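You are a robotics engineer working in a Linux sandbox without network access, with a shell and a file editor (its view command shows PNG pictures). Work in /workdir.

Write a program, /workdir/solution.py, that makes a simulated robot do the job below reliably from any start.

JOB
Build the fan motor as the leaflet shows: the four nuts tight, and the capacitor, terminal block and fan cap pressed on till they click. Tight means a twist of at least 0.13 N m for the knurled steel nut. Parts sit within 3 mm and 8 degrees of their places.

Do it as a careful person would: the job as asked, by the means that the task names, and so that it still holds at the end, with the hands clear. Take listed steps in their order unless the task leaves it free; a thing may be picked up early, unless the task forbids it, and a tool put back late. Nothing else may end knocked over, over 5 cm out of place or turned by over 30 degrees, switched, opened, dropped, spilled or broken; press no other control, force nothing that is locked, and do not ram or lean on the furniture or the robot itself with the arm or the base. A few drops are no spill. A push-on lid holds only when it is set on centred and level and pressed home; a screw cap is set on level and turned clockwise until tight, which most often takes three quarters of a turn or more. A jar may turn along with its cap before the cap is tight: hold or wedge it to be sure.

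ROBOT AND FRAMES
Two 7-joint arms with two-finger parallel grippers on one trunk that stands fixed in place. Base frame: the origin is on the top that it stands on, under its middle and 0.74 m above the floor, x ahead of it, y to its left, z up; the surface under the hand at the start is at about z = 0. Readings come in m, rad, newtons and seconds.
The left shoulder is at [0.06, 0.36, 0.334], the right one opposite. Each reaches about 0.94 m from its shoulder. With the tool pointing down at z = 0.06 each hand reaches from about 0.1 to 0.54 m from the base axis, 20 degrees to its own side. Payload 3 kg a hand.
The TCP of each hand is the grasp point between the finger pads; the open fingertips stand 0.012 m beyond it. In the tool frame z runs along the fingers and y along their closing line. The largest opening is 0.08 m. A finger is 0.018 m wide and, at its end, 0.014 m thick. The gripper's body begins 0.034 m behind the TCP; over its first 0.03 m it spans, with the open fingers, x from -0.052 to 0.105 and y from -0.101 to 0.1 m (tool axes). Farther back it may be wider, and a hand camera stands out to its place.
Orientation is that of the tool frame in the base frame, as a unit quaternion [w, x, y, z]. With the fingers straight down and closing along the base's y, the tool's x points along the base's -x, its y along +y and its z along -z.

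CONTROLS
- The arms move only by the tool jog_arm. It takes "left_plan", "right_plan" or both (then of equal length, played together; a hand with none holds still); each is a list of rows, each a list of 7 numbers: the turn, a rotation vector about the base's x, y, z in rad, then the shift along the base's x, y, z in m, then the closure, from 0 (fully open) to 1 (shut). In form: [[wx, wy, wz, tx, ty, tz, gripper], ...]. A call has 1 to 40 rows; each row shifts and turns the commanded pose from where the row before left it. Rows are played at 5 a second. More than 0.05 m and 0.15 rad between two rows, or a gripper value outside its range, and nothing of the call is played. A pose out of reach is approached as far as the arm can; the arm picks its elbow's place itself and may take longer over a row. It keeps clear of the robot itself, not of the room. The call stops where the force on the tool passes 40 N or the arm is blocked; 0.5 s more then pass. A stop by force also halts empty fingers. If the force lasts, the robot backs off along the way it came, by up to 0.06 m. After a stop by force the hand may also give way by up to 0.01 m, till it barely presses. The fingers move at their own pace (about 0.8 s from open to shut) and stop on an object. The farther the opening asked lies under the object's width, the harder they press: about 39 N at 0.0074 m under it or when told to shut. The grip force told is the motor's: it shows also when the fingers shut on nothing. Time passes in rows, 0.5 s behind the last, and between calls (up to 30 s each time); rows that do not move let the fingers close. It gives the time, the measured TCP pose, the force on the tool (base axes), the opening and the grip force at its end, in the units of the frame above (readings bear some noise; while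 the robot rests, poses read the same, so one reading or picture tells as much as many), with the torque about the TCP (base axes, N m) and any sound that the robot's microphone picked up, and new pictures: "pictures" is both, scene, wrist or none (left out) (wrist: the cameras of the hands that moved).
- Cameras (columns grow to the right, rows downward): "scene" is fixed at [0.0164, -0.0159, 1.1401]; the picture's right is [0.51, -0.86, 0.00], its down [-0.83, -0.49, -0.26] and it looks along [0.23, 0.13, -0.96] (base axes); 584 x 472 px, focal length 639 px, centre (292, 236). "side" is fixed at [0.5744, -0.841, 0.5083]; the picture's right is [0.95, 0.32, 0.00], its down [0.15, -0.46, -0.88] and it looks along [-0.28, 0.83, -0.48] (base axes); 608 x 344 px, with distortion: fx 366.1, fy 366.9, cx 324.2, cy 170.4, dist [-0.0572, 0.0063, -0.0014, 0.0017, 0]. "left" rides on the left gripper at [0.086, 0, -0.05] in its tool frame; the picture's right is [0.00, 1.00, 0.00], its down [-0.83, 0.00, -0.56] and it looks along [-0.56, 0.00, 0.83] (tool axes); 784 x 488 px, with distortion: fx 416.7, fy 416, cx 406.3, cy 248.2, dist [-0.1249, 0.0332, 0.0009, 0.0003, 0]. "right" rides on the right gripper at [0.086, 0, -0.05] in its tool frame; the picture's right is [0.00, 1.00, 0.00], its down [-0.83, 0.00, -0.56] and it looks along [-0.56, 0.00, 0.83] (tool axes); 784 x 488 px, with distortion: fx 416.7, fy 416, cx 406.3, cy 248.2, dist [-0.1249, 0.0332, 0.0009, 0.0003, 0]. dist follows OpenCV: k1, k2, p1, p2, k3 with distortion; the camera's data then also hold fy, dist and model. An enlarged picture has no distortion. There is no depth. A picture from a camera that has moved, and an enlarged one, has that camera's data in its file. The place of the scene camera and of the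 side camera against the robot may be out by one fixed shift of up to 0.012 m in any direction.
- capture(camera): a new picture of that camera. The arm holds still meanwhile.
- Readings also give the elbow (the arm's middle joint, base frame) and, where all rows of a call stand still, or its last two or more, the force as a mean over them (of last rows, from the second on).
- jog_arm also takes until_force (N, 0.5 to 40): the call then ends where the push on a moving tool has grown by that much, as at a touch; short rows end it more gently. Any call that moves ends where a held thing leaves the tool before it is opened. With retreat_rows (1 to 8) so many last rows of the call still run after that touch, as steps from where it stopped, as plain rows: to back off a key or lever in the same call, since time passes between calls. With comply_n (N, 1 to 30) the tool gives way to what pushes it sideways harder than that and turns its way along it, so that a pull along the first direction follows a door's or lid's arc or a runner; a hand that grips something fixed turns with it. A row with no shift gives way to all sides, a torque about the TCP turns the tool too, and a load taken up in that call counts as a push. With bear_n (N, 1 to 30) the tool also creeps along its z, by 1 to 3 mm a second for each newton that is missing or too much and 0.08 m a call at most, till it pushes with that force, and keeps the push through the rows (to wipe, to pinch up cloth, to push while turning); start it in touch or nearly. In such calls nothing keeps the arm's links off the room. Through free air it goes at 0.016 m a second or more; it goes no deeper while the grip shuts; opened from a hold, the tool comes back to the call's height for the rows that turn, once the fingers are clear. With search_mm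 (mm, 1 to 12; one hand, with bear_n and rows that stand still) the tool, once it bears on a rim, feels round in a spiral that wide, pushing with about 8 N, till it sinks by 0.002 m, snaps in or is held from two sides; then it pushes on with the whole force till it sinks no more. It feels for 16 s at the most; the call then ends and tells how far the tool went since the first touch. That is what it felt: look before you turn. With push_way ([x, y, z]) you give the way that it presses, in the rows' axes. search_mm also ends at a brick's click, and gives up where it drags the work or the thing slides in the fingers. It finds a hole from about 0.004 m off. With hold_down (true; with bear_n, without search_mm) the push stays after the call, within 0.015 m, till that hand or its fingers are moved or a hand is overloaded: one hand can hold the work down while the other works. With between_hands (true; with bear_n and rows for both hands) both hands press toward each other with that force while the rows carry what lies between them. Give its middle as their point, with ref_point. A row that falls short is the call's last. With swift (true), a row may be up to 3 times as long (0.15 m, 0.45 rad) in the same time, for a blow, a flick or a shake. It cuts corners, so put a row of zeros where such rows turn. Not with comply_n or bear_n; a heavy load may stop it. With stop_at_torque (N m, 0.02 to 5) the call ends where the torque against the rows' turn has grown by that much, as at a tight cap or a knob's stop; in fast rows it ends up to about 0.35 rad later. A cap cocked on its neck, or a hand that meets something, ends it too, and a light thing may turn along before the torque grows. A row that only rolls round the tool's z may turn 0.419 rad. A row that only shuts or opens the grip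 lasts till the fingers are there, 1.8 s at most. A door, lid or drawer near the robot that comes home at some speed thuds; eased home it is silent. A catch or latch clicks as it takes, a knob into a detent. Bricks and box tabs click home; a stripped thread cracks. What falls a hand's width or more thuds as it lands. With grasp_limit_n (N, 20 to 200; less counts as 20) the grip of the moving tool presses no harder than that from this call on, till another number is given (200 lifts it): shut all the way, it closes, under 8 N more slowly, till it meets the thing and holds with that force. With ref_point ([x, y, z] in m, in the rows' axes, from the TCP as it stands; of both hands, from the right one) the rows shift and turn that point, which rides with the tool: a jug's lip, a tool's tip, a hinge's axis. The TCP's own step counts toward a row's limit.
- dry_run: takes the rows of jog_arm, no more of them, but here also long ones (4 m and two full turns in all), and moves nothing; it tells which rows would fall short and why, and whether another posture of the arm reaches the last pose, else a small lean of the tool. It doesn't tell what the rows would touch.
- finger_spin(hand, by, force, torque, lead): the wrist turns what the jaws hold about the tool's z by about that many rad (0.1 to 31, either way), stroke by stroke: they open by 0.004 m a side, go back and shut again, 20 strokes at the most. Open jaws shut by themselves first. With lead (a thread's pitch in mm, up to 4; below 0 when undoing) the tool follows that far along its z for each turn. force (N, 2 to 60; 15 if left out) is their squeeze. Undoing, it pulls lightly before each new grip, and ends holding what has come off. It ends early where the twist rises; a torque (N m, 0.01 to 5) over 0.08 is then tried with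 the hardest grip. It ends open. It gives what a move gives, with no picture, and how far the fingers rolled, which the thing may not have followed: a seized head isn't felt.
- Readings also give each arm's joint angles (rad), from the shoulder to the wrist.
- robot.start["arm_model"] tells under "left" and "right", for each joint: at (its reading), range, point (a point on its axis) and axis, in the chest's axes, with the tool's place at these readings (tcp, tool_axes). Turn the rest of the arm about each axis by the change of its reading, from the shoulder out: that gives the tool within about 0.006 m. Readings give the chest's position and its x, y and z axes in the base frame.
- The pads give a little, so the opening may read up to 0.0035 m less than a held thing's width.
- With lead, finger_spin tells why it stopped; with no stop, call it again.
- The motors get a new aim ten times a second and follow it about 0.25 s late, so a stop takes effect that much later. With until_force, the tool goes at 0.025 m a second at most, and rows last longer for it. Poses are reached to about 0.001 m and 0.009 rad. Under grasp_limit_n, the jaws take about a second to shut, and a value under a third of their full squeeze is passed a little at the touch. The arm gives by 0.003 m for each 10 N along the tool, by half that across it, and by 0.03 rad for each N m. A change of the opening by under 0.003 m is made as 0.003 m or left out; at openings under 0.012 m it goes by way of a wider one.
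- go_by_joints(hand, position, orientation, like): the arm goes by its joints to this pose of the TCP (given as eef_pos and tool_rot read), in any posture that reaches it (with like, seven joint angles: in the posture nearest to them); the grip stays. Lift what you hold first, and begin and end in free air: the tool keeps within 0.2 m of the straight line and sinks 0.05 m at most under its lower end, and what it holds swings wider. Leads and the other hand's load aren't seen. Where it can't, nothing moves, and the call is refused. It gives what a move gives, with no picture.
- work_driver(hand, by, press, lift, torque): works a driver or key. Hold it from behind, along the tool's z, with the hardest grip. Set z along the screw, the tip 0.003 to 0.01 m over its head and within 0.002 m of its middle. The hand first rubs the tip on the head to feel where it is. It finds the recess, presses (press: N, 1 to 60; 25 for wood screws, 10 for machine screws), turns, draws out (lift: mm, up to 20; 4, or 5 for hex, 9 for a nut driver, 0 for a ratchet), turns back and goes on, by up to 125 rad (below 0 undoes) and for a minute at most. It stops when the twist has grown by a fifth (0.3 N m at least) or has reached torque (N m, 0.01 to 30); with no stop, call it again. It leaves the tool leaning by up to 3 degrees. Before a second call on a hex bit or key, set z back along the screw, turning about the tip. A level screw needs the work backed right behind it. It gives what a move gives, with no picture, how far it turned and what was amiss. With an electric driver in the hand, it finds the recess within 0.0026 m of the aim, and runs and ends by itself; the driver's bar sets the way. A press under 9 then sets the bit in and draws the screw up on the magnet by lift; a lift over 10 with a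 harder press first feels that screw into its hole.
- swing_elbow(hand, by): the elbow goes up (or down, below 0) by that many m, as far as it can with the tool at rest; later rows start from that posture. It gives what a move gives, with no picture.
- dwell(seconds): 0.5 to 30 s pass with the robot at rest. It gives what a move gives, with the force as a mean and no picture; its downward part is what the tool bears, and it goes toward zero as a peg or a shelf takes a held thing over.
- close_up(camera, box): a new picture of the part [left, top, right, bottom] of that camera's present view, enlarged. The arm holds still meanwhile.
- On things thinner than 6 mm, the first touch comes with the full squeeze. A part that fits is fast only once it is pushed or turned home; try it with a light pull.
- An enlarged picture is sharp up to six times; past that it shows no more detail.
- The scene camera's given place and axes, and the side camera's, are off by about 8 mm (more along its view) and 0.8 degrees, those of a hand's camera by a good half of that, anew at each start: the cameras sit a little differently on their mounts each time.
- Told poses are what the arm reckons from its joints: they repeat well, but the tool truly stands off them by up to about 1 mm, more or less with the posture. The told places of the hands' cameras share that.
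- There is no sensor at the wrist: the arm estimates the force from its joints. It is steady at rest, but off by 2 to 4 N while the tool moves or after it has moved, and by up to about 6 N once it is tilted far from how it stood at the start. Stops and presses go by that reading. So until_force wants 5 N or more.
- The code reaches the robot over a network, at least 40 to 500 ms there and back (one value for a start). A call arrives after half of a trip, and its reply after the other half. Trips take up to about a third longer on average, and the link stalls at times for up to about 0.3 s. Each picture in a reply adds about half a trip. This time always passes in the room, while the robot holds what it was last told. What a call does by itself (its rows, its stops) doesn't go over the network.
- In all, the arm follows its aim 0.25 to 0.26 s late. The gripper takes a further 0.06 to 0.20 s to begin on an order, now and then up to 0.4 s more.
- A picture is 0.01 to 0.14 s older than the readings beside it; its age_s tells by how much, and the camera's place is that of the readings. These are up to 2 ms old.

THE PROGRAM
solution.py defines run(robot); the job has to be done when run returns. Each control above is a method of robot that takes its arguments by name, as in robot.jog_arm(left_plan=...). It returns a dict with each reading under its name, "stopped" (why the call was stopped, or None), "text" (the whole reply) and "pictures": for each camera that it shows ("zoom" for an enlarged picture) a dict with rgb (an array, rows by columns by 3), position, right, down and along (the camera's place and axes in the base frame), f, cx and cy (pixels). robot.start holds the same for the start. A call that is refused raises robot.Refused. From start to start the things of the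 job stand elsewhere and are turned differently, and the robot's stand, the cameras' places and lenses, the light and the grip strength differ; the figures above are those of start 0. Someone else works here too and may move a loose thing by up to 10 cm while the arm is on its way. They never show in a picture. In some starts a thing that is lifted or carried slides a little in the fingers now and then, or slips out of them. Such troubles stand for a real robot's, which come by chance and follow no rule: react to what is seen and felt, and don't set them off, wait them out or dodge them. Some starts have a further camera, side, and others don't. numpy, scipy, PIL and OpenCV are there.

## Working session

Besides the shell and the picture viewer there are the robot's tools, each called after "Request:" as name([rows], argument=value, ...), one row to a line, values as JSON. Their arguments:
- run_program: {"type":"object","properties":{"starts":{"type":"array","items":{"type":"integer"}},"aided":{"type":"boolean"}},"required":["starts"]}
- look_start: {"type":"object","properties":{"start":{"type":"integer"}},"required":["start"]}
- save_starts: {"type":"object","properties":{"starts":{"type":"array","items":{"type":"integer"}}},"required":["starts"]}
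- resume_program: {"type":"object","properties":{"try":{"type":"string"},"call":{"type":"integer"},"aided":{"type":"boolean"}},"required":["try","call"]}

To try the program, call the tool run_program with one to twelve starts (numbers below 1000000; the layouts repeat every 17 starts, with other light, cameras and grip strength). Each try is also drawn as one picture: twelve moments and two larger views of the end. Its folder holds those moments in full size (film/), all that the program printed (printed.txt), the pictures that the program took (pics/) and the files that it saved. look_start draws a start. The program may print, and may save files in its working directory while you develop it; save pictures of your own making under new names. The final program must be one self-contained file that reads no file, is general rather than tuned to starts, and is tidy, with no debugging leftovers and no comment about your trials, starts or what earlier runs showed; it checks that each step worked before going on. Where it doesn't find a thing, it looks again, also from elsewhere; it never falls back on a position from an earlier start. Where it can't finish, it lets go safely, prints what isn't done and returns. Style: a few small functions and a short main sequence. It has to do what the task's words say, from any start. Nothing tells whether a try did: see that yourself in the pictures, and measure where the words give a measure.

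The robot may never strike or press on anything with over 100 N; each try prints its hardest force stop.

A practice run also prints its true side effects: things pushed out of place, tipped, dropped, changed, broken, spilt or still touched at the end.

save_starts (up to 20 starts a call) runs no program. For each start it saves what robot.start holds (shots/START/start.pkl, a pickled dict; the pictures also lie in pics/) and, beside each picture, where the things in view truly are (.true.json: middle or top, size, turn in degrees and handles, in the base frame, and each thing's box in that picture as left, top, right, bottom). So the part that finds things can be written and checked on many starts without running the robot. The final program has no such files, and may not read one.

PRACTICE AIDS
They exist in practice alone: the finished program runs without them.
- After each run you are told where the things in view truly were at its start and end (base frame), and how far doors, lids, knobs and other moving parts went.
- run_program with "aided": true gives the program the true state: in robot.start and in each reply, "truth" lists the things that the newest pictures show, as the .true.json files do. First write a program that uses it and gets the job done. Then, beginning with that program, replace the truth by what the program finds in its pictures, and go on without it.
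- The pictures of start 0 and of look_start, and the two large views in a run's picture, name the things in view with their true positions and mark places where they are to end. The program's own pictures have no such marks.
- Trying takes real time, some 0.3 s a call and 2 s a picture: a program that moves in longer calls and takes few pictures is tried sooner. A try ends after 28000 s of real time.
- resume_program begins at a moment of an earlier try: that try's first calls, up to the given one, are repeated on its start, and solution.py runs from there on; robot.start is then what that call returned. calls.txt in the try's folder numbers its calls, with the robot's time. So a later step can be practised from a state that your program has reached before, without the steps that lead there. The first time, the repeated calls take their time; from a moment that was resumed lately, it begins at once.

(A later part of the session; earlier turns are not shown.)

```bash
cd /workdir; cat src/f_cell.py src/g_find.py
```

```text
# ---------------------------------------------------------------- the work place

class Part:
    def __init__(self, name, frame):
        self.name, self.kind, self.shape, self.frame = name, KINDS[name], KINDS[name].shape, frame
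        self.built = name == "base"
        self.in_hand, self.upward, self.attempts = None, UP, 0

    @property
    def middle(self):
        return apply(self.frame, self.shape.middle)

    @property
    def cloud(self):
        return apply(self.frame, self.shape.cloud)

    def face(self, direction):
        """Of the part's own directions in which it has a face or its round side, the nearest one."""
        if abs(direction[2]) > 0.7:
            return np.sign(direction[2]) * UP
        across = direction * [1, 1, 0]
        if self.name == "block":
            across *= abs(across) == abs(across).max()
        return across / norm(across)

    def stand(self, upward):
        """Takes it that one of the part's own directions points straight up."""
        self.frame = about(self.middle, swing(self.frame[:3, :3] @ upward, UP)) @ self.frame


def unfold(robot):
    """Brings both hands in front of their shoulders, clear of the shelf."""
    plans = {}
    for side, shoulder in SHOULDER.items():
        step = np.array([350, shoulder[1], 250]) / 1000 - robot.start[f"{side}_eef_pos"]
        plans[f"{side}_plan"] = [[0, 0, 0, *map(float, step / 14), 0]] * 14 + [[0] * 7] * 3
    return robot.jog_arm(**plans, pictures="wrist")


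class Cell:
    """The robot and what is known about the things round it."""

    def __init__(self, robot):
        self.robot, self.room, self.unseen = robot, room_cloud(), Box((0, 650), (-650, 700), (110, 110)).cloud(15)
        self.parts, self.lost, self.mistaken, self.flat = [], [], [], []
        self.failed, self.placed, self.done = [], {}, []
        reply = unfold(robot)
        self.arms, self.at_work = [Arm(self, side, reply) for side in SHOULDER], None

    def named(self, name):
        return [part for part in self.parts if part.name == name]

    @property
    def base(self):
        return self.named("base")[0]

    def standing(self, but=None):
        return [part for part in self.parts if part is not but and part.in_hand is None]

    def obstacles(self, but=None):
        return np.vstack([self.room, self.unseen] + [part.cloud for part in self.standing(but)])

    def call_on(self, arm):
        """Gives the table to one arm."""
        if self.at_work is not arm:
            arm.other.rest()
            self.at_work = arm

    def arms_for(self, place):
        return sorted(self.arms, key=lambda arm: abs(norm((place - SHOULDER[arm.side])[:2]) - 430))

    def lose(self, part):
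        self.lost.append(part)
        if not part.built:
            self.parts.remove(part)

    def move_base(self, frame):
        change = frame @ inv(self.base.frame)
        for part in self.parts:
            if part.built:
                part.frame = change @ part.frame


def look(arm, centre, radius):
    """An enlarged picture of what lies within a radius of a point."""
    lens, cell = arm.lens, arm.cell
    seen = apply(inv(arm.tool @ arm.told_mount @ arm.mount_error), centre)
    corners = seen + [[-1.6 * radius, -radius, 0], [1.6 * radius, radius, 0]]
    corners[:, :2] = np.clip(corners[:, :2] / seen[2], -1.2, 1.2) * seen[2]
    matrix = np.array([[lens["f"], 0, lens["cx"]], [0, lens["fy"], lens["cy"]], [0, 0, 1]])
    pixels = cv2.projectPoints(corners, np.zeros(3), np.zeros(3), matrix, np.array(lens["dist"]))[0].reshape(2, 2)
    size = np.array(lens["rgb"].shape[1::-1])
    half = np.clip((pixels[1] - pixels[0]) / 2, size / 12, size / 2)
    middle = np.clip(pixels.mean(axis=0), half, size - half)
    data = cell.robot.close_up(camera=arm.side, box=[int(v) for v in (*middle - half, *middle + half)])["pictures"]["zoom"]
    arm.tool = camera_pose(data) @ inv(arm.told_mount)
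    screens = [(arm.tool, fingers(arm.gap))] + [(part.frame, part.shape.solids) for part in cell.standing()
                                                if norm(part.middle - centre) < radius + 120]
    if arm.load:
        screens.append((arm.tool @ arm.load.in_hand, arm.load.shape.solids))
    return Picture(data, arm, screens)


def view_pose(arm, centre, yaw, pitch, distance):
    turned = spin(z=yaw) @ spin(y=pitch) @ DOWN
    return shift(*centre - apply(turned @ arm.told_mount, [0, 0, distance])) @ turned


def view(arm, centre, radius=500, distance=350, yaw=0.0, pitch=0.6, aside=0.0):
    """A list of one picture of a point from about the given side, or an empty one if the arm cannot get there."""
    bearing, mirror = np.arctan2(*(centre - SHOULDER[arm.side])[1::-1]), SENSE[arm.side][0]
    changes = itertools.product((0, -0.4, 0.4), (0, 0.15, -0.15, 0.3, -0.3), (0, 30, -30), (0, -50, 50, -100, 100))
    try:
        arm.cell.call_on(arm)
        arm.reach([(2 * abs(turn) + 3 * abs(tip) + abs(back) / 60 + abs(step) / 40,
                    [view_pose(arm, centre, bearing + mirror * (yaw + turn), pitch + tip, distance + back)
                     @ shift(y=mirror * (aside + step))]) for turn, tip, back, step in changes])
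    except Trouble:
        return []
    return [look(arm, centre, radius)]


def rough_mount(arm, pictures, back):
    """Shifts the camera and the base till they agree, the camera being set back so far: (score, mount error, base)."""
    arm.mount_error, frame, shape = shift(z=-back), arm.cell.base.frame, arm.cell.base.shape
    for reach in (25, 15, 8):
        scores, frames = zip(*[picture.match(shape, frame, reach) for picture in pictures])
        steps = [(found - frame)[:3, 3] for found in frames]
        askew = np.mean([step @ picture.camera[:3, :3] for step, picture in zip(steps, pictures)], axis=0)
        arm.mount_error = arm.mount_error @ shift(*-askew)
        steps = [step - picture.camera[:3, :3] @ askew for step, picture in zip(steps, pictures)]
        frame = shift(*np.mean(steps, axis=0)[:2]) @ frame
    return sum(scores), arm.mount_error, level(frame, 0)


def calibrate(arm):
    """Finds how the camera sits on the hand from several views of the base."""
    base, pictures = arm.cell.base, []
    for yaw, pitch, aside in ((0, 0.6, 100), (0, 0.6, -100), (-0.9, 0, 0), (1.1, 0, 0), (3.0, 0, 0)):
        pictures += view(arm, base.middle - 15 * UP, 80, 250, yaw, pitch, aside)
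    trials = [rough_mount(arm, pictures, back) for back in range(-24, 25, 6) if len(pictures) >= 3]
    for _, arm.mount_error, frame in sorted(trials, key=lambda trial: -trial[0])[:3]:
        frame, _ = fit(base.shape, frame, pictures, (3, 3, 1, 0.003, 0.003, 0.02), (16, 12, 8, 5, 3, 2, 2),
                       (4, 4, 6, 0.012, 0.012, 0.012))
        if min(fit(base.shape, frame, [picture], (0.1,) * 3 + (0.001,) * 3, (2,))[1] for picture in pictures) > 0.55:
            arm.cell.move_base(frame)
            arm.calibrated = True
            return
    arm.mount_error = np.eye(4)


# ---------------------------------------------------------------- finding the parts

# The side from which the camera looks, and the places that the left arm shows it; mirrored for the right arm.
TOURS = [(0, [(430, 60), (430, 400), (200, 440), (190, 110)]), (0.9, [(520, 380), (330, 500), (90, 500), (130, 60), (340, 0)]),
         (-0.9, [(430, 60), (480, 450), (250, 330), (150, 160)])]


def seeds(picture):
    """(strength, pixel) of the places at which edges run in many directions, as they do on small things."""
    field = picture.field(2) * norm(picture.field(2), axis=2, keepdims=True)
    mix = cv2.GaussianBlur(norm(field, axis=2), (0, 0), 3) - norm(cv2.GaussianBlur(field, (0, 0), 3), axis=2)
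    peaks = (mix == cv2.dilate(mix, np.ones((11, 11)))) & (mix > 0.25)
    return zip(mix[peaks], 2.0 * np.argwhere(peaks)[:, ::-1])


def unexplained(cell, pictures):
    """(picture, pixel) of the seeds on the table that no known thing accounts for, the strongest first."""
    known, found = cKDTree(np.vstack([cell.room] + [part.cloud for part in cell.standing()])), []
    for picture in pictures:
        for strength, pixel in seeds(picture):
            ray = np.linspace(picture.place(pixel, 3), picture.place(pixel, 200), 70)
            if (picture.shows(pixel, 12) and -40 < ray[0, 0] < 700 and abs(ray[0, 1]) < 720
                    and picture.unscreened(ray[0] + ring(2, 0)[:, :3]).all()
                    and known.query(ray, distance_upper_bound=6)[0].min() > 6):
                found.append((strength, picture, pixel))
    return [seed[1:] for seed in sorted(found, key=lambda seed: -seed[0])]


def tint(picture, pixels):
    red, green, blue = picture.sample(pixels[None])[0].T
    return np.array([np.mean(0.72 * red > np.maximum(green, blue)), np.mean(0.8 * green > np.maximum(red, blue))])


def likeness(picture, kind, frame):
    """How much the picture looks like a part in a pose, in outline and colour."""
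    score = picture.match(kind.shape, frame, 1)[0] * min(picture.clear_share(kind.shape, frame) / 0.6, 1)
    colours = tint(picture, picture.pixels(apply(frame, kind.shape.cloud[::3])))
    return score - 0.5 * max(norm(colours - kind.tint) - 0.15, 0)


def rests(kind, tips, anchor):
    """Poses in which a part may rest on the table or on a mat, with its anchor over the origin."""
    frames = []
    for tip in tips:
        symmetry = kind.symmetry if abs(tip[2, 2]) > 0.99 else 1
        count = int(1.1 * kind.shape.radius + 36)
        frames += [turn @ tip @ shift(*-anchor) for turn in yaws(count)[:count // symmetry + 1 if symmetry else 1]]
    return [shift(z=3 - apply(frame, kind.shape.hull)[:, 2].min()) @ frame for frame in frames]


def cross_check(picture, pictures, kind, frame):
    """Fits a pose seen in one picture to all that show the place, and tells how well the best two bear it out."""
    middle = apply(frame, kind.shape.middle)
    views = [other for other in pictures if other is not picture and other.arm.calibrated and other.faces(middle)
             and other.unscreened(middle[None]).all()] + [picture]
    frame, _ = fit(kind.shape, frame, views, (4, 4, 4, 0.06, 0.06, 0.06), (5, 3, 2, 2))
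    scores = sorted(likeness(other, kind, frame) for other in views)
    lowest = apply(frame, kind.shape.hull)[:, 2].min()
    return np.mean(([scores[0] - 0.2] + scores)[-2:]) - max(-4 - lowest, lowest - 17, 0) / 30, frame


def distinct(found, shape):
    """Of (score, pose) finds the best one at each place, the best first."""
    kept = []
    for score, frame in sorted(found, key=lambda find: -find[0]):
        if all(norm(apply(frame - other, shape.middle)) > 14 for _, other in kept):
            kept.append((score, frame))
    return kept


def candidates(cell, name, pictures, tips, wanted):
    """(score, pose) of what look like parts of a kind that are not known yet, the likeliest first."""
    kind, found = KINDS[name], []
    tried = [place for mistaken, place in cell.mistaken if mistaken == name]
    anchor = np.array([*AXIS, 20.0]) if name == "base" else kind.shape.middle
    frames, reach = rests(kind, tips, anchor), np.clip(0.8 * kind.shape.radius, 10, 26)
    for picture, pixel in unexplained(cell, pictures):
        place = picture.place(pixel, apply(frames[0], anchor)[2])
        colours = tint(picture, pixel + ring(5, 0)[:, :2])
        if any(norm(place - other) < 10 for other in tried) or (np.subtract(kind.tint, colours) > 0.75).any():
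            continue
        tried.append(place)
        starts = [shift(*picture.place(pixel, apply(frame, anchor)[2])[:2]) @ frame for frame in frames]
        (score, frame), start = max(((picture.match(kind.shape, start, reach), start) for start in starts),
                                    key=lambda trial: trial[0][0])
        seen = apply(frame, anchor)
        for raised in (0, 10) if score > 0.27 else ():
            place = picture.place(picture.pixels(seen)[0], apply(start, anchor)[2] + raised)
            found = distinct(found + [cross_check(picture, pictures, kind, shift(*place - seen) @ frame)], kind.shape)
        if sum(score > (0.55 if kind.shape.radius > 55 else 0.75) for score, _ in found) >= wanted:
            break
    return [find for find in found if find[0] > 0.35]


def variants(part, picture):
    """(handicap, poses) of a part: as it is known, tipped a little, resting in any of its ways, and leaning."""
    def sighted(frames):
        pixel = picture.pixels(part.middle)[0]
        return [shift(*picture.place(pixel, frame[2] @ [*part.shape.middle, 1])[:2]) @ frame for frame in frames]

    yield 0, [about(part.middle, spin(z=yaw)) @ part.frame for yaw in (0, 0.1, -0.1, 0.2, -0.2)]
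    yield 0.03, [about(part.middle, yaw @ spin(x=tilt) @ yaw.T) @ part.frame for tilt in (0.2, 0.45) for yaw in yaws(8)]
    aslant = ASLANT[:2 * len(part.kind.tips) - 2]
    for handicap, tip in [(0.04, tip) for tip in part.kind.tips] + [(0.08, tip) for tip in aslant]:
        frames = sighted(rests(part.kind, [tip], part.shape.middle))
        yield from ((handicap, frames[first:first + 12]) for first in range(0, len(frames), 12))


def recognise(part, picture, least):
    """Finds a part in an enlarged picture of its place, and tells whether it scores at least so much there."""
    finds = []
    for handicap, frames in variants(part, picture):
        frame, score = locate(part.shape, frames, [picture], 12, (3, 3, 3, 0.15, 0.15, 0.15))
        finds.append((score + likeness(picture, part.kind, frame) - handicap, frame))
    # The outline of an upright nut also fits one with its collar up, but not the other way round.
    score, frame = max(finds, key=lambda find: find[0] + 0.2 * (part.name == "nut" and find[1][2, 2] < -0.9))
    if score > least:
        part.frame = frame
    return score > least


def confirmed(cell, part):
    """Whether one of a few closer looks bears a find out."""
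    pictures = (picture for arm in cell.arms_for(part.middle) for yaw, pitch in ((0, 0.15), (1.1, 0.4), (-1.1, 0.4))
                for picture in view(arm, part.middle, part.shape.radius + 15, 270, yaw, pitch))
    if any(recognise(part, picture, 1.0) for picture in itertools.islice(pictures, 3)):
        return True
    cell.mistaken.append((part.name, part.middle))
    return False


def is_new(cell, part):
    return all(other.built or norm((other.middle - part.middle)[:2]) > 12 for other in cell.named(part.name))


def missing(cell):
    return [name for name, kind in KINDS.items() if len(cell.named(name)) < kind.count]


def add_parts(cell, names, pictures, sure=0.62):
    """Adds the parts that the pictures show: first those that rest in the usual way, then any."""
    for usual, name in itertools.product((True, False), names):
        kind = KINDS[name]
        wanted, tips = kind.count - len(cell.named(name)), kind.tips[:1] if usual else kind.tips[1:]
        for score, frame in candidates(cell, name, pictures, tips, wanted)[:wanted + 1] if wanted and tips else ():
            part = Part(name, frame)
            if name in missing(cell) and (score > sure or part.built or confirmed(cell, part)) and is_new(cell, part):
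                cell.parts.append(part)
                for picture in pictures:
                    picture.screens.append((part.frame, kind.shape.solids))


def find_leaflet(pictures):
    """The pose of the leaflet that all pictures together bear out best, if any."""
    frames = [shift(x, y, 6) @ spin(y=np.radians(-60)) for x in range(450, 551, 25) for y in range(-150, 151, 25)]
    finds = sorted((picture.match(LEAFLET, frame, 16) for picture in pictures for frame in frames
                    if picture.faces(frame[:3, 3], 100)), key=lambda find: -find[0])
    score, frame = max(((sum(picture.match(LEAFLET, frame, 8)[0] for picture in pictures), frame)
                        for _, frame in finds[:30]), key=lambda find: find[0], default=(0, None))
    return frame if score > 0.8 else None


def flat_spots(cell, pictures):
    """Places in front of the robot round which some picture shows no edge but those of the loose parts."""
    disc, spots = np.vstack([ring(radius, 0)[:, :3] for radius in range(2, 40, 3)]), set()
    for picture in pictures:
        loose = cKDTree(picture.pixels(np.vstack([part.cloud for part in cell.parts if part.kind.grip])))
        for place in itertools.product(range(130, 461, 15), range(-330, 331, 15), [3]):
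            if place not in spots and picture.faces(place, 50) and picture.shows(picture.pixels(disc + place)).all():
                pixels = picture.pixels(disc + place)
                columns, rows = (pixels[loose.query(pixels, distance_upper_bound=13)[0] > 12] / 2).astype(int).T
                if len(rows) > len(disc) / 2 and norm(picture.field(2)[rows, columns], axis=1).max() < 0.7:
                    spots.add(place)
    return np.reshape(sorted(spots), (-1, 3))


def tour(cell, yaw, places):
    """Pictures of the whole table."""
    return [picture for arm in sorted(cell.arms, key=lambda arm: arm is not cell.at_work) for x, y in places
            for picture in view(arm, np.array([x, -SENSE[arm.side][0] * y, 0.0]), yaw=yaw)]


def calibrate_on_base(cell, pictures):
    """Finds the base and calibrates both cameras on it; forgets the base again if that fails."""
    add_parts(cell, ["base"], pictures)
    for arm in sorted(cell.arms, key=lambda arm: arm is not cell.at_work):
        if cell.parts and not arm.calibrated:
            calibrate(arm)
            if not arm.calibrated:
                cell.parts.clear()


def survey(cell):
    """Tours the table till the leaflet, the base and all parts are found."""
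    pictures = []
    for yaw, places in TOURS:
        latest = tour(cell, yaw, places)
        pictures += latest
        cell.room = room_cloud(find_leaflet(pictures))
        if not cell.parts:
            calibrate_on_base(cell, latest)
        if cell.parts:
            add_parts(cell, missing(cell), pictures)
        if set(missing(cell)) <= {"stand"}:
            pegs = [apply(level(part.frame, 0), PEG) for part in cell.parts if part.kind.reversible]
            cell.flat, cell.unseen = flat_spots(cell, pictures), np.vstack(pegs)
            return
    raise Trouble(f"not found: {', '.join(missing(cell))}")


def locate_base(cell, pictures, reach, swivel):
    """Finds the base with all that is built onto it, up to a reach and a swivel away; tells whether it was seen."""
    base = cell.base
    shape = Assembly(base, [part for part in cell.parts if part.built])
    frames = [about(base.middle, spin(z=yaw)) @ level(base.frame, 0) for yaw in [0, *spaced(-swivel, swivel, 0.02)]]
    frame, score = locate(shape, frames, pictures, reach, (reach / 30 + 0.8,) * 2 + (0.4, 0.002, 0.002, 0.015))
    if score > 0.3:
        cell.move_base(frame)
    return score > 0.3


def find_again(cell, part):
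    """Looks for a thing that has gone from its place: first round that place, then all over the table."""
    place, pictures, cell.mistaken = part.middle * [1, 1, 0], [], []
    arms = [cell.at_work] if cell.at_work.load else cell.arms_for(place)
    nearby = (view(arm, place, yaw=yaw) for arm in arms for yaw in (0, 0.9, -0.9))
    for latest in itertools.chain(nearby, (tour(cell, *way) for way in TOURS if not cell.at_work.load)):
        pictures += latest
        if part.built:
            if any(locate_base(cell, [picture], 120, 0.8) for picture in latest):
                return
        elif latest:
            add_parts(cell, [part.name], pictures, sure=np.inf)
            if part.name not in missing(cell):
                return
    raise Trouble(f"the {part.name} was not found again")
```

```bash
cd /workdir; cat src/h_work.py
```

```text
# ---------------------------------------------------------------- picking up and setting down

# How far the hand may lean when it takes a part; above 0 the camera rises.
LEANS = (0.2, -0.2, 0.35, -0.35, 0.5, -0.52, -0.6, 0.65, -0.68, 0.8, -0.8, 0.9, 0.97)
TIPPING = -0.52   # the lean with which a lying part is taken to be stood up


def hand_room(tool, opening, cloud):
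    """How far the hand keeps from a cloud of points; 0 if it reaches into the table."""
    boxes, points = fingers(opening) + HAND, apply(inv(tool), cloud)
    if min(apply(tool, box.corners)[:, 2].min() for box in boxes) < 0.5:
        return 0
    points = points[(abs(points - [25, 0, -55]) < [110, 135, 100]).all(axis=1)]
    return min(box.gap(points).min(initial=30) for box in boxes)


def ways_out(arm, tool, rise, slanting):
    """(cost, [top, above, clear]) ways from a tool pose: straight up till clear, on to above, and on to free air."""
    outward, ahead = (way / norm(way) for way in np.array([tool[:3, 3] - SHOULDER[arm.side], tool[:3, 0]]) * [1, 1, 0])
    legs = [(0, [shift(z=rise) @ tool] * 2, tool[:3, 2] / tool[2, 2] if tool[2, 2] < -0.64 else UP)]
    if slanting and abs(outward @ ahead) > 0.5:
        slant = UP + 0.8 * np.sign(outward @ ahead) * ahead
        legs.append((1, [shift(*(rise - 8) * slant + 8 * UP) @ tool, shift(z=8) @ tool], slant))
    for cost, (above, clear), back in legs:
        for z, out in itertools.product((210, 175, 140, 115), (0, 50)):
            if z > above[2, 3] - 20:
                top = shift(*out * outward + max(z - above[2, 3], 0) * back) @ above
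                yield cost + (210 - z) / 70 + out / 80, [top, above, clear]


def approaches(arm, tools, opening, cloud, rise, slanting=False):
    """(cost, [top, above, clear, tool]) paths to (cost, tool pose) choices; roomy, high and untried ones are cheap."""
    choices, obstacles, costs = [], cKDTree(cloud), {}
    for cost, tool in tools:
        if len(postures(arm.side, tool, 0.06)):
            near = cloud[obstacles.query_ball_point(tool[:3, 3], 260)]
            cost += sum(4 * np.exp(-16 * apart(tool, other, 60) ** 2) for other in arm.cell.failed)
            for extra, (top, above, clear) in ways_out(arm, tool, rise, slanting):
                if id(above) not in costs:
                    room = min(hand_room(at, opening(tool), near) for at in (tool, 0.7 * tool + 0.3 * above, above))
                    sight = np.linspace(apply(above, MOUNT[:3, 3]), tool[:3, 3], 15)[:-3]
                    blind = obstacles.query(sight)[0].min() < 9
                    costs[id(above)] = 6 / room + 2 * blind if room > 0.5 else np.inf
                choices.append((cost + extra + costs[id(above)], [top, above, clear, tool]))
    return choices


def straight(tool):
    return about(tool[:3, 3], swing(tool[:3, 2], -UP)) @ tool


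def leaning(tool, lean):
    """A straight grip made to lean, the lower corners of the fingertips taking the place of their middles."""
    return tool @ shift(z=12) @ spin(y=lean) @ shift(9 * np.sign(lean), 0, -12)


def side_grip(part, along, lean):
    """A tool pose on a part that does not stand, the camera being on the side of one of the part's directions."""
    along = part.frame[:3, :3] @ along
    across = np.cross(UP, along) / norm(np.cross(UP, along))
    frame = shift(*part.middle)
    frame[:3, :3] = np.c_[along, across, np.cross(along, across)]
    points = apply(inv(frame), part.cloud)
    low, high = points.min(axis=0), points.max(axis=0)
    place = max(high[0] - 11, low[0] + 17) if lean == TIPPING else -8 * lean
    return frame @ shift(place, 0, max(max(low[2], -frame[2, 3]) + 17, high[2] - 18)) @ spin(y=-lean) @ spin(x=np.pi)


def upright_grips(part):
    frame = part.frame if part.kind.facings else shift(*part.frame[:3, 3]) @ swing(UP, part.frame[:3, 2])
    facings = [(0, facing) for facing in part.kind.facings or yaws(32)]
    facings += [(6, facing) for facing in yaws(2, np.pi / 2) if part.name == "block"]
    tools = [(cost, frame @ shift(z=part.kind.grip) @ facing @ DOWN) for cost, facing in facings]
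    return tools + [(cost + 2.5 + 2 * abs(lean), leaning(tool, lean)) for cost, tool in tools for lean in LEANS]


def tipping_grips(part):
    upward = part.face(part.frame[2, :3])
    first = UP if not upward[2] else np.array([1.0, 0, 0])
    sides = [first, -first, np.cross(first, upward), np.cross(upward, first)]
    good = 4 if upward[2] else 1 + part.kind.reversible
    return [(0 if lean == TIPPING and rank < good else 6 + 2 * abs(lean) + (rank > 1), side_grip(part, side, lean))
            for rank, side in enumerate(sides) for lean in (0, *LEANS)]


def grips(part, plain=False):
    """The (cost, tool pose) of the ways to take a part; the plain ones cost nothing."""
    tools = upright_grips(part) if part.frame[2, 2] > 0.7 else tipping_grips(part)
    return [(cost, tool) for cost, tool in tools if not (plain and cost)]


def width_at(part, in_hand):
    points = apply(in_hand, part.shape.body)
    return 2 * abs(points[(abs(points[:, 0]) < 10) & (points[:, 2] < 11.5), 1]).max(initial=0)


def opening_for(part, tool):
    return min(width_at(part, inv(tool) @ part.frame) + 16, FULL_OPENING)


def pick_choices(arm, part, plain):
    tools, cloud = grips(part, plain), arm.cell.obstacles(but=part)
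    rise = 60 + max(part.cloud[:, 2].max() - tools[0][1][2, 3], 0)
    return approaches(arm, tools, lambda tool: opening_for(part, tool), cloud, rise, not plain and part.name != "rotor")


def refine(arm, part, pictures, reach):
    """Fits a part's pose to the earlier pictures and a new one."""
    pictures.append(look(arm, part.middle, part.shape.radius + reach))
    frame, score = locate(part.shape, [part.frame], pictures, reach, (1.5, 1.5, 1.5, 0.06, 0.06, 0.06))
    if score > 0.3:
        part.frame = frame
    elif pictures[-1].clear_share(part.shape, frame) > 0.5 and likeness(pictures[-1], part.kind, frame) < 0.3:
        raise Trouble(f"the {part.name} is not where it was")
    if part.frame[2, 2] > np.cos(0.03):
        part.stand(UP)


def aim(arm, tools, planned, opening, part):
    """Of some tool poses the one that was planned for, provided that it is still near that and has room."""
    tool = min(tools, key=lambda other: apart(other, planned, 200))
    if norm(turn_of(tool @ inv(planned))) > 0.25 or hand_room(tool, opening, arm.cell.obstacles(part)) <= 0:
        raise Trouble(f"the {part.name} needs another approach")
    return tool


def close_on(arm, part):
    """Grips a part; the fingers centre it and turn it square to their pads."""
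    if part.kind.reversible and part.frame[:3, 2] @ arm.tool[:3, 2] > 0:
        part.frame = part.frame @ about(part.shape.middle, INVERTED)
    in_hand = inv(arm.tool) @ part.frame
    across, middle = in_hand[:3, :3] @ part.face(in_hand[1, :3]), apply(in_hand, part.shape.middle)
    in_hand = shift(y=-middle[1]) @ about(middle, swing(across, (0, 1, 0))) @ in_hand
    arm.grip(0, grasp_limit_n=40)
    if abs(arm.gap + 1 - width_at(part, in_hand)) > 4:
        raise Trouble(f"the fingers missed the {part.name}")
    part.upward = UP if part.frame[2, 2] > -0.7 else part.face(np.cross(UP, arm.tool[:3, 1]) @ part.frame[:3, :3])
    part.in_hand, part.attempts, arm.load = in_hand, 0, part


def pick(arm, part, path):
    top, above, clear, planned = path
    above, clear = (shift(*(stop - planned)[:3, 3]) for stop in (above, clear))
    pictures = [look(arm, part.middle, part.shape.radius + 15)]
    if not recognise(part, pictures[0], 0.9):
        arm.cell.lose(part)
        raise Trouble(f"the {part.name} is gone from its place")
    arm.opening = opening_for(part, planned)
    arm.move(above @ aim(arm, [tool for _, tool in grips(part)], planned, arm.opening, part))
    refine(arm, part, pictures, 5)
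    tool = aim(arm, [tool for _, tool in grips(part)], planned, arm.opening, part)
    if arm.slide(above @ tool, clear @ tool, *between(shift(z=8) @ tool, tool, 1.5), pace=5, until_force=8):
        arm.slide(shift(z=1.5) @ arm.tool, pace=2)
    if arm.distance(tool) > 8:
        raise Trouble(f"the fingers met something on the way to the {part.name}")
    refine(arm, part, pictures, 3)
    close_on(arm, part)
    arm.move(clear @ tool, above @ tool, pace=10)
    arm.move(top)


def check_load(arm):
    """Looks at the part in the hand, and takes note if it has slid or turned."""
    part = arm.load
    picture = look(arm, apply(arm.tool @ part.in_hand, part.shape.middle), part.shape.radius + 8)
    swung = [spin(y=angle) @ part.in_hand for angle in spaced(-1.2, 1.2, 0.08)]
    turned = [part.in_hand @ spin(z=angle) for angle in spaced(-0.6, 0.6, 0.06) if part.name == "fan"]
    for others in ([], swung + turned):
        frames = [arm.tool @ in_hand for in_hand in [part.in_hand, *others]]
        frame, score = locate(part.shape, frames, [picture], 10, (1.5, 1.5, 1.5, 0.04, 0.04, 0.04))
        if score > 0.55:
            break
    if score < 0.35 and likeness(picture, part.kind, frame) < 0.45:
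        raise Trouble(f"the {part.name} is not seen in the hand")
    seen, probes = inv(arm.tool) @ frame, [(0, 0, 0), (20 if turned else 0, 0, part.shape.height)]
    if norm(apply(seen - part.in_hand, probes), axis=1).max() > 1.5:
        part.in_hand = seen
    part.in_hand[1, 3] = seen[1, 3]


def free_spots(cell, radius):
    """A few flat places with room round them, near the middle of the table and not too near the robot."""
    room, near = cKDTree(cell.obstacles()).query(cell.flat)[0], np.maximum(210 - cell.flat[:, 0], 0)
    costs = norm(cell.flat - [250, -40, 3], axis=1) / 120 - np.minimum(room, 110) / 40 + near / 30
    spots = []
    for k in np.argsort(costs):
        if room[k] > radius + 10 and all(norm(cell.flat[k] - other) > 70 for other in spots):
            spots.append(cell.flat[k])
    return spots[:5]


def resting_tools(part, place, upward):
    """The (cost, tool pose) with which a held part rests on a place, one of its directions up or nearly so."""
    up, tools = part.in_hand[:3, :3] @ upward, []
    tilt = np.arctan2(up[0], -up[2])
    slacks = (0, 0.1, 0.2) if part.shape.height < 50 and abs(tilt) > 0.5 else (0,)
    for slack, yaw in itertools.product(slacks if abs(up[1]) < 0.3 else (), yaws(12)):
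        tool = shift(*place[:2]) @ yaw @ spin(y=np.sign(tilt) * slack - tilt) @ spin(x=np.pi)
        lowest = apply(tool @ part.in_hand, part.shape.cloud)[:, 2].min()
        tools.append((slack * part.shape.height ** 2 / 100, shift(z=-lowest) @ tool))
    return tools


def next_grip_cost(cell, part, tool, upward, cloud):
    """How hard it is to take a part with a good grip, once it has been set down from a tool pose."""
    if upward[2] and not part.kind.facings:
        return 0
    resting, obstacles = Part(part.name, shift(z=1) @ tool @ part.in_hand), cKDTree(cloud)
    resting.stand(upward)
    tools = grips(resting, plain=True)
    return min(15, *[arm.least_cost(approaches(arm, tools, lambda _: 45, cloud, 60), obstacles) for arm in cell.arms])


def set_down_choices(arm):
    """The direction of the load that is to be up, and paths to free spots: stood up if the hand can tilt that far."""
    cell, part = arm.cell, arm.load
    cloud, spots = cell.obstacles(), free_spots(cell, part.shape.radius)
    for upward in (part.upward, part.face(part.frame[2, :3])):
        tools = [(cost + rank / 2 + next_grip_cost(cell, part, tool, upward, cloud), tool)
                 for rank, place in enumerate(spots) for cost, tool in resting_tools(part, place, upward)
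                 if len(postures(arm.side, tool, 0.06))]
        tools += [(20, part.frame @ inv(part.in_hand))] * (upward is not part.upward)
        choices = approaches(arm, tools, lambda tool: arm.gap + 16, cloud, 50)
        if arm.least_cost(choices, cKDTree(cloud)) < np.inf:
            break
    return upward, choices


def set_down(arm):
    """Puts the load on a free spot, or else back where it was."""
    part, (upward, choices) = arm.load, set_down_choices(arm)
    top, above, _, planned = arm.reach(choices)
    arm.move(above)
    check_load(arm)
    tools = [tool for _, tool in resting_tools(part, planned[:3, 3], upward)] + [part.frame @ inv(part.in_hand)]
    tool = aim(arm, tools, planned, arm.gap, part)
    arm.move(shift(z=12) @ tool, pace=15)
    arm.slide(shift(z=-2) @ tool, pace=1, until_force=6)
    arm.unload().stand(upward)
    arm.grip(arm.gap + 16)
    arm.move(above, pace=10)
    arm.opening = FULL_OPENING
    arm.move(top)


def withdraw(arm):
    """Gets the hand back into free air the way it came, letting go of what is stuck."""
    top, above, clear = (stop[:3, 3] for stop in (3 * (arm.path or [arm.tool]))[:3])
    for attempt in range(4):
        try:
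            if attempt == 2 and arm.load and arm.distance(arm.cell.base.frame) < 160:
                arm.unload()
            if not arm.load:
                arm.grip(max(arm.gap + 6, arm.opening))
            rise = clear[2] - arm.tool[2, 3]
            if rise < 2 or not arm.slide(shift(z=rise) @ arm.tool, pace=5, until_force=12):
                stops = [above, top] if arm.tool[2, 3] < above[2] - 5 else [top]
                arm.move(*[shift(*stop - arm.tool[:3, 3]) @ arm.tool for stop in stops], pace=15)
                return arm.load or arm.grip(FULL_OPENING)
        except Trouble:
            continue


def rise_clear(arm):
    arm.move(shift(z=max(arm.path[0][2, 3] - arm.tool[2, 3], 10)) @ arm.tool, pace=15)


# ---------------------------------------------------------------- fitting

def seated(cell, step, in_hand):
    """The tool poses at which the hand stops with a part."""
    seat = cell.base.frame @ shift(z=step.short) @ step.seat
    return [seat @ turn @ inv(in_hand) for turn in yaws(len(KINDS[step.name].facings) or 24)]


def seat_choices(arm, step, part, in_hand):
    tools = [(0, tool) for tool in seated(arm.cell, step, in_hand)]
    opening = width_at(part, in_hand) + 3
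    return approaches(arm, tools, lambda tool: opening, arm.cell.obstacles(part), step.entry + 15)


def check_base(arm, pictures):
    """Fits the base's pose to the earlier pictures and a new one."""
    cell, first = arm.cell, not pictures
    pictures.append(look(arm, cell.base.middle - 20 * UP, 85))
    if not locate_base(cell, pictures, *((45, 0.36) if first else (6, 0))) and first:
        cell.lose(cell.base)
        raise Trouble("the base has been moved")


def lower(arm, step, tool):
    """Lowers the load into its place, feeling for the opening where it catches."""
    def to_go():
        return arm.tool[2, 3] - tool[2, 3]

    arm.slide(shift(z=step.entry + 1) @ tool, shift(z=-1) @ tool, pace=2, until_force=7)
    for _ in range(4):
        stuck_at = max(step.slack, to_go() - 2)
        if to_go() > step.slack:
            arm.stay(3, bear_n=8, push_way=[0, 0, -1])
        if to_go() > stuck_at:
            arm.stay(2, bear_n=10, search_mm=3, push_way=[0, 0, -1])
        if not step.slack < to_go() <= stuck_at:
            break
        arm.slide(shift(z=-to_go() - 1) @ arm.tool, pace=2, until_force=7)
    if to_go() > step.slack:
        raise Trouble(f"the {step.name} does not go in")


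def let_go(arm, step, play=4):
    part, seat = arm.unload(), arm.cell.base.frame @ step.seat
    part.frame, part.built = seat @ spin(z=np.arctan2(*(inv(seat) @ part.frame)[1::-1, 0])), True
    arm.cell.placed[step] = part
    arm.grip(arm.gap + play)


def drop(arm, step):
    """Lets a part fall into a place that is too narrow for the fingers round it, and pushes it home."""
    let_go(arm, step)
    rise_clear(arm)
    mend(arm.cell, step)


def press(arm, step):
    """Presses harder and harder till the part clicks."""
    for force in (12, 17, 22, 27, 30, None):
        if "snap" in arm.heard or "click" in arm.heard:
            return let_go(arm, step)
        if force:
            arm.stay(5, bear_n=force)
    raise Trouble(f"the {step.name} did not click")


def stroke(arm, back, forth):
    """Rolls the open hand back round a nut, grips the nut and turns it clockwise, following it down."""
    def rolls(angle, closure):
        count = int(abs(angle) / 0.415) + 1
        return [[*map(float, arm.tool[:3, 2] * angle / count), 0, 0, 0, closure]] * count

    start, ajar = arm.tool, 1 - arm.opening / FULL_OPENING
    rows = [[0, 0, 0, 0, 0, -forth * PITCH / 2000 / np.pi, ajar]] + rolls(-back, ajar) + rolls(0, ajar) + rolls(0, 1)
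    stopped = arm.command("jog_arm", **{f"{arm.side}_plan": rows + rolls(forth, 1) + rolls(0, ajar)})["stopped"]
    if stopped or arm.distance(start) > 5:
        raise Trouble(stopped or "the hand has left the nut")


def run_down(arm, angle):
    """Turns a nut by long, quick strokes, if the arm has room for them."""
    middle = SENSE[arm.side][6] * (arm.joints[6] - LIMITS[:, 6].mean())
    sweep = [arm.tool @ spin(z=roll - middle) for roll in (middle, 0, -2.2, 0, 2.2)]
    if len(arm.trace(arm.joints[None], 0, sweep, cKDTree(arm.cell.obstacles()))[0]):
        for back in [middle + 2.2] + [4.4] * (int(angle / 4.4) - 1):
            stroke(arm, back, 4.4)
        arm.move(arm.tool @ spin(z=-2.2))


def tighten(arm):
    """Spins a nut on till the twist rises, and gives it a last turn with the hardest grip."""
    for _ in range(6):
        stopped = arm.command("finger_spin", hand=arm.side, by=10, force=35, torque=0.17, lead=PITCH)["stopped"]
        if stopped and "twist" in stopped:
            return stroke(arm, 0.8, 0.8)
        if stopped:
            raise Trouble(stopped)
    raise Trouble("the nut does not get tight")


def screw(arm, step):
    """Lets go of a nut on its stud, sets the hand straight over it and spins it down."""
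    place = apply(arm.tool @ arm.load.in_hand, arm.load.kind.grip * UP)
    tool = shift(*place - arm.tool[:3, 3]) @ straight(arm.tool)
    let_go(arm, step, 8)
    if arm.distance(tool) > 1.2 or arm.tool[2, 2] > -np.cos(0.03):
        arm.slide(shift(z=3) @ tool, tool, pace=2)
    run_down(arm, 36)
    tighten(arm)


def proud(arm, part):
    """How far a built part is seen to stand over its place, its tilt counted in."""
    picture = look(arm, part.middle + 4 * UP, part.shape.radius + 10)
    doubt = (0.4, 0.4, 3, 0.04, 0.04, 0.04)
    frame, score = max((fit(part.shape, shift(z=z) @ part.frame, [picture], doubt, (12, 8, 5, 3, 2, 2))
                        for z in range(0, 13, 2)), key=lambda trial: trial[1])
    change = inv(part.frame) @ frame
    return (score > 0.5) * (change[2, 3] + 15 * np.hypot(*change[:2, 2]))


def inspect(arm, step):
    """Leaves a part that has been put in place, and makes sure that it sits; one that has clicked does."""
    part = arm.cell.placed[step]
    arm.move(shift(z=max(part.shape.height - part.kind.grip, 0) + 45) @ arm.tool, pace=10)
    if step.finish is not press and proud(arm, part) > 3:
        raise Trouble(f"the {part.name} stands proud")
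    arm.cell.done.append(step)
    arm.opening = FULL_OPENING
    rise_clear(arm)


def mend(cell, step):
    """Goes back to a part that has been put in place: spins a nut on, pushes any other home with the fingertips."""
    part, cloud = cell.placed[step], cell.obstacles(cell.placed[step])
    rim = norm(part.shape.cloud[part.shape.cloud[:, 2] == part.shape.height, :2], axis=1).min()
    height, opening = (part.kind.grip, 26) if step.finish is screw else (part.shape.height + 12, 2 * rim + 2)
    tools = [(0, part.frame @ shift(z=height) @ facing @ DOWN) for facing in yaws(24)]
    choices = {arm: approaches(arm, tools, lambda _: opening, cloud, 60) for arm in cell.arms}
    arm = min(cell.arms, key=lambda arm: arm.least_cost(choices[arm], cKDTree(cloud)) - 2 * (arm is cell.at_work))
    cell.call_on(arm)
    _, above, _, planned = arm.reach(choices[arm])
    arm.opening = opening
    arm.move(above)
    check_base(arm, [])
    tool = shift(*(part.frame - planned)[:2, 3]) @ planned
    arm.move(shift(z=30) @ tool)
    lower(arm, replace(step, entry=8, slack=3), tool)
    if step.finish is screw:
        tighten(arm)


def install(arm, step):
    cell, part, pictures = arm.cell, arm.load, []
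    part.attempts += 1
    planned = arm.reach(seat_choices(arm, step, part, part.in_hand))[-1]
    for last in (False, True):
        check_load(arm)
        check_base(arm, pictures)
        tool = aim(arm, seated(cell, step, part.in_hand), planned, arm.gap, part)
        if not last:
            arm.move(shift(z=step.entry + 8) @ tool)
    arm.heard = ""
    lower(arm, step, tool)
    step.finish(arm, step)


def pick_options(cell, step, parts, plain):
    """(cost, arm, part, paths) of the ways to pick up one of some parts, counting in how well the arm can fit it."""
    options, obstacles, sample = [], cKDTree(cell.obstacles()), Part(step.name, UPRIGHT)
    in_hand = inv(shift(z=sample.kind.grip) @ [*sample.kind.facings, UPRIGHT][0] @ DOWN)
    for arm in cell.arms:
        fitting = min(arm.least_cost(seat_choices(arm, step, sample, in_hand), obstacles), 8)
        for part in parts:
            choices, to_fit = pick_choices(arm, part, plain), part.name == step.name and part.frame[2, 2] > 0.7
            cost = arm.least_cost(choices, obstacles, 5 if plain else 40) + to_fit * fitting
            options.append((cost + 0.4 * (arm is not cell.at_work), arm, part, choices))
    return sorted((option for option in options if option[0] < np.inf), key=lambda option: option[0])


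def take_part(cell, step):
    """Picks up a part for a step, with a plain grip if that is easy; failing that, a part that is in its way."""
    def span(part):
        return min(norm((part.middle - other.middle)[:2]) for other in wanted)

    loose = [part for part in cell.parts if part.kind.grip and not part.built]
    wanted = [part for part in loose if part.name == step.name]
    in_the_way = [[part] for part in sorted(loose, key=span) if 0 < span(part) < 140]
    for parts, plain in itertools.product([wanted] + in_the_way, (True, False)):
        for _, arm, part, choices in pick_options(cell, step, parts, plain):
            try:
                cell.call_on(arm)
                path = arm.reach(choices)
            except OutOfReach:
                continue
            return pick(arm, part, path)
    raise Trouble(f"the {step.name} is out of reach")


def can_fit(arm, step):
    """Whether the load is the part for a step, and is held well for it."""
    part, most_lean = arm.load, 0.22 if step.finish in (screw, press) else 0.85
    return (part.name == step.name and -part.in_hand[2, 2] > np.cos(most_lean) and part.attempts < 3
            and arm.least_cost(seat_choices(arm, step, part, part.in_hand), cKDTree(arm.cell.obstacles())) < np.inf)


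def advance(cell, step):
    """Takes a part and fits it; if that cannot be done yet, sets it down to be taken anew."""
    if step in cell.placed:
        mend(cell, step)
    else:
        if not cell.at_work.load:
            take_part(cell, step)
        if not can_fit(cell.at_work, step):
            return set_down(cell.at_work)
        install(cell.at_work, step)
    inspect(cell.at_work, step)


def build(cell, step):
    """Carries out one step; where something goes amiss, the next attempt is made another way."""
    reason = f"the {step.name} could not be brought to its place"
    for amiss in [cell.failed] + [arm.shunned for arm in cell.arms]:
        amiss.clear()
    for _ in range(20):
        while cell.lost:
            find_again(cell, cell.lost.pop(0))
        try:
            advance(cell, step)
        except (Trouble, cell.robot.Refused) as trouble:
            reason, arm = str(trouble), cell.at_work
            arm.shunned.append(arm.aimed)
            cell.failed += (arm.path or [])[-1:]
            withdraw(arm)
        if step in cell.done:
            return
    raise Trouble(reason)


def stand_clear(cell):
    arm = cell.at_work or cell.arms[0]
    for action in [set_down] * bool(arm.load) + [withdraw, Arm.rest]:
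        try:
            action(arm)
        except (Trouble, cell.robot.Refused) as trouble:
            print(f"While standing clear: {trouble}.")


# ---------------------------------------------------------------- the job

@dataclass(eq=False)
class Step:
    name: str
    place: tuple               # of the part's bottom on the base
    entry: float               # how far over the hand's stop the part is still free
    finish: object = let_go
    short: float = 0           # how far short of the place the hand stops
    slack: float = 3           # how much higher it may stop, the finish or the part's weight doing the rest
    yaw: float = 0

    @property
    def seat(self):
        return shift(*self.place) @ spin(z=self.yaw)


STEPS = [
    Step("bearing", (*AXIS, 17), 7.5, drop, short=9.3),
    Step("stator", (*AXIS, 18), 20),
    Step("rotor", (*AXIS, 15), 48),
    *[Step("sleeve", (*stud, 12), 70, slack=10) for stud in STUDS],
    Step("shield", (*AXIS, 68), 50, yaw=np.pi / 4),
    Step("bearing", (*AXIS, 79), 35.5, short=3.5),
    *[Step("nut", (*stud, 73), 5, screw, short=5, slack=1.5) for stud in STUDS],
    Step("block", (*HEADER, 14.8), 8, press, slack=5),
    Step("capacitor", (*SOCKET, 12), 12.5, press, slack=9),
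    Step("fan", (*AXIS, 94), 25),
    Step("cap", (*AXIS, 109.5), 9, press, slack=4),
]


def run(robot):
    cell = Cell(robot)
    try:
        survey(cell)
        for step in STEPS:
            build(cell, step)
        print("The fan motor is built.")
    except (Trouble, robot.Refused) as trouble:
        print(f"Stopped: {trouble}. Not fitted: {', '.join(step.name for step in STEPS if step not in cell.done)}.")
    stand_clear(cell)
```

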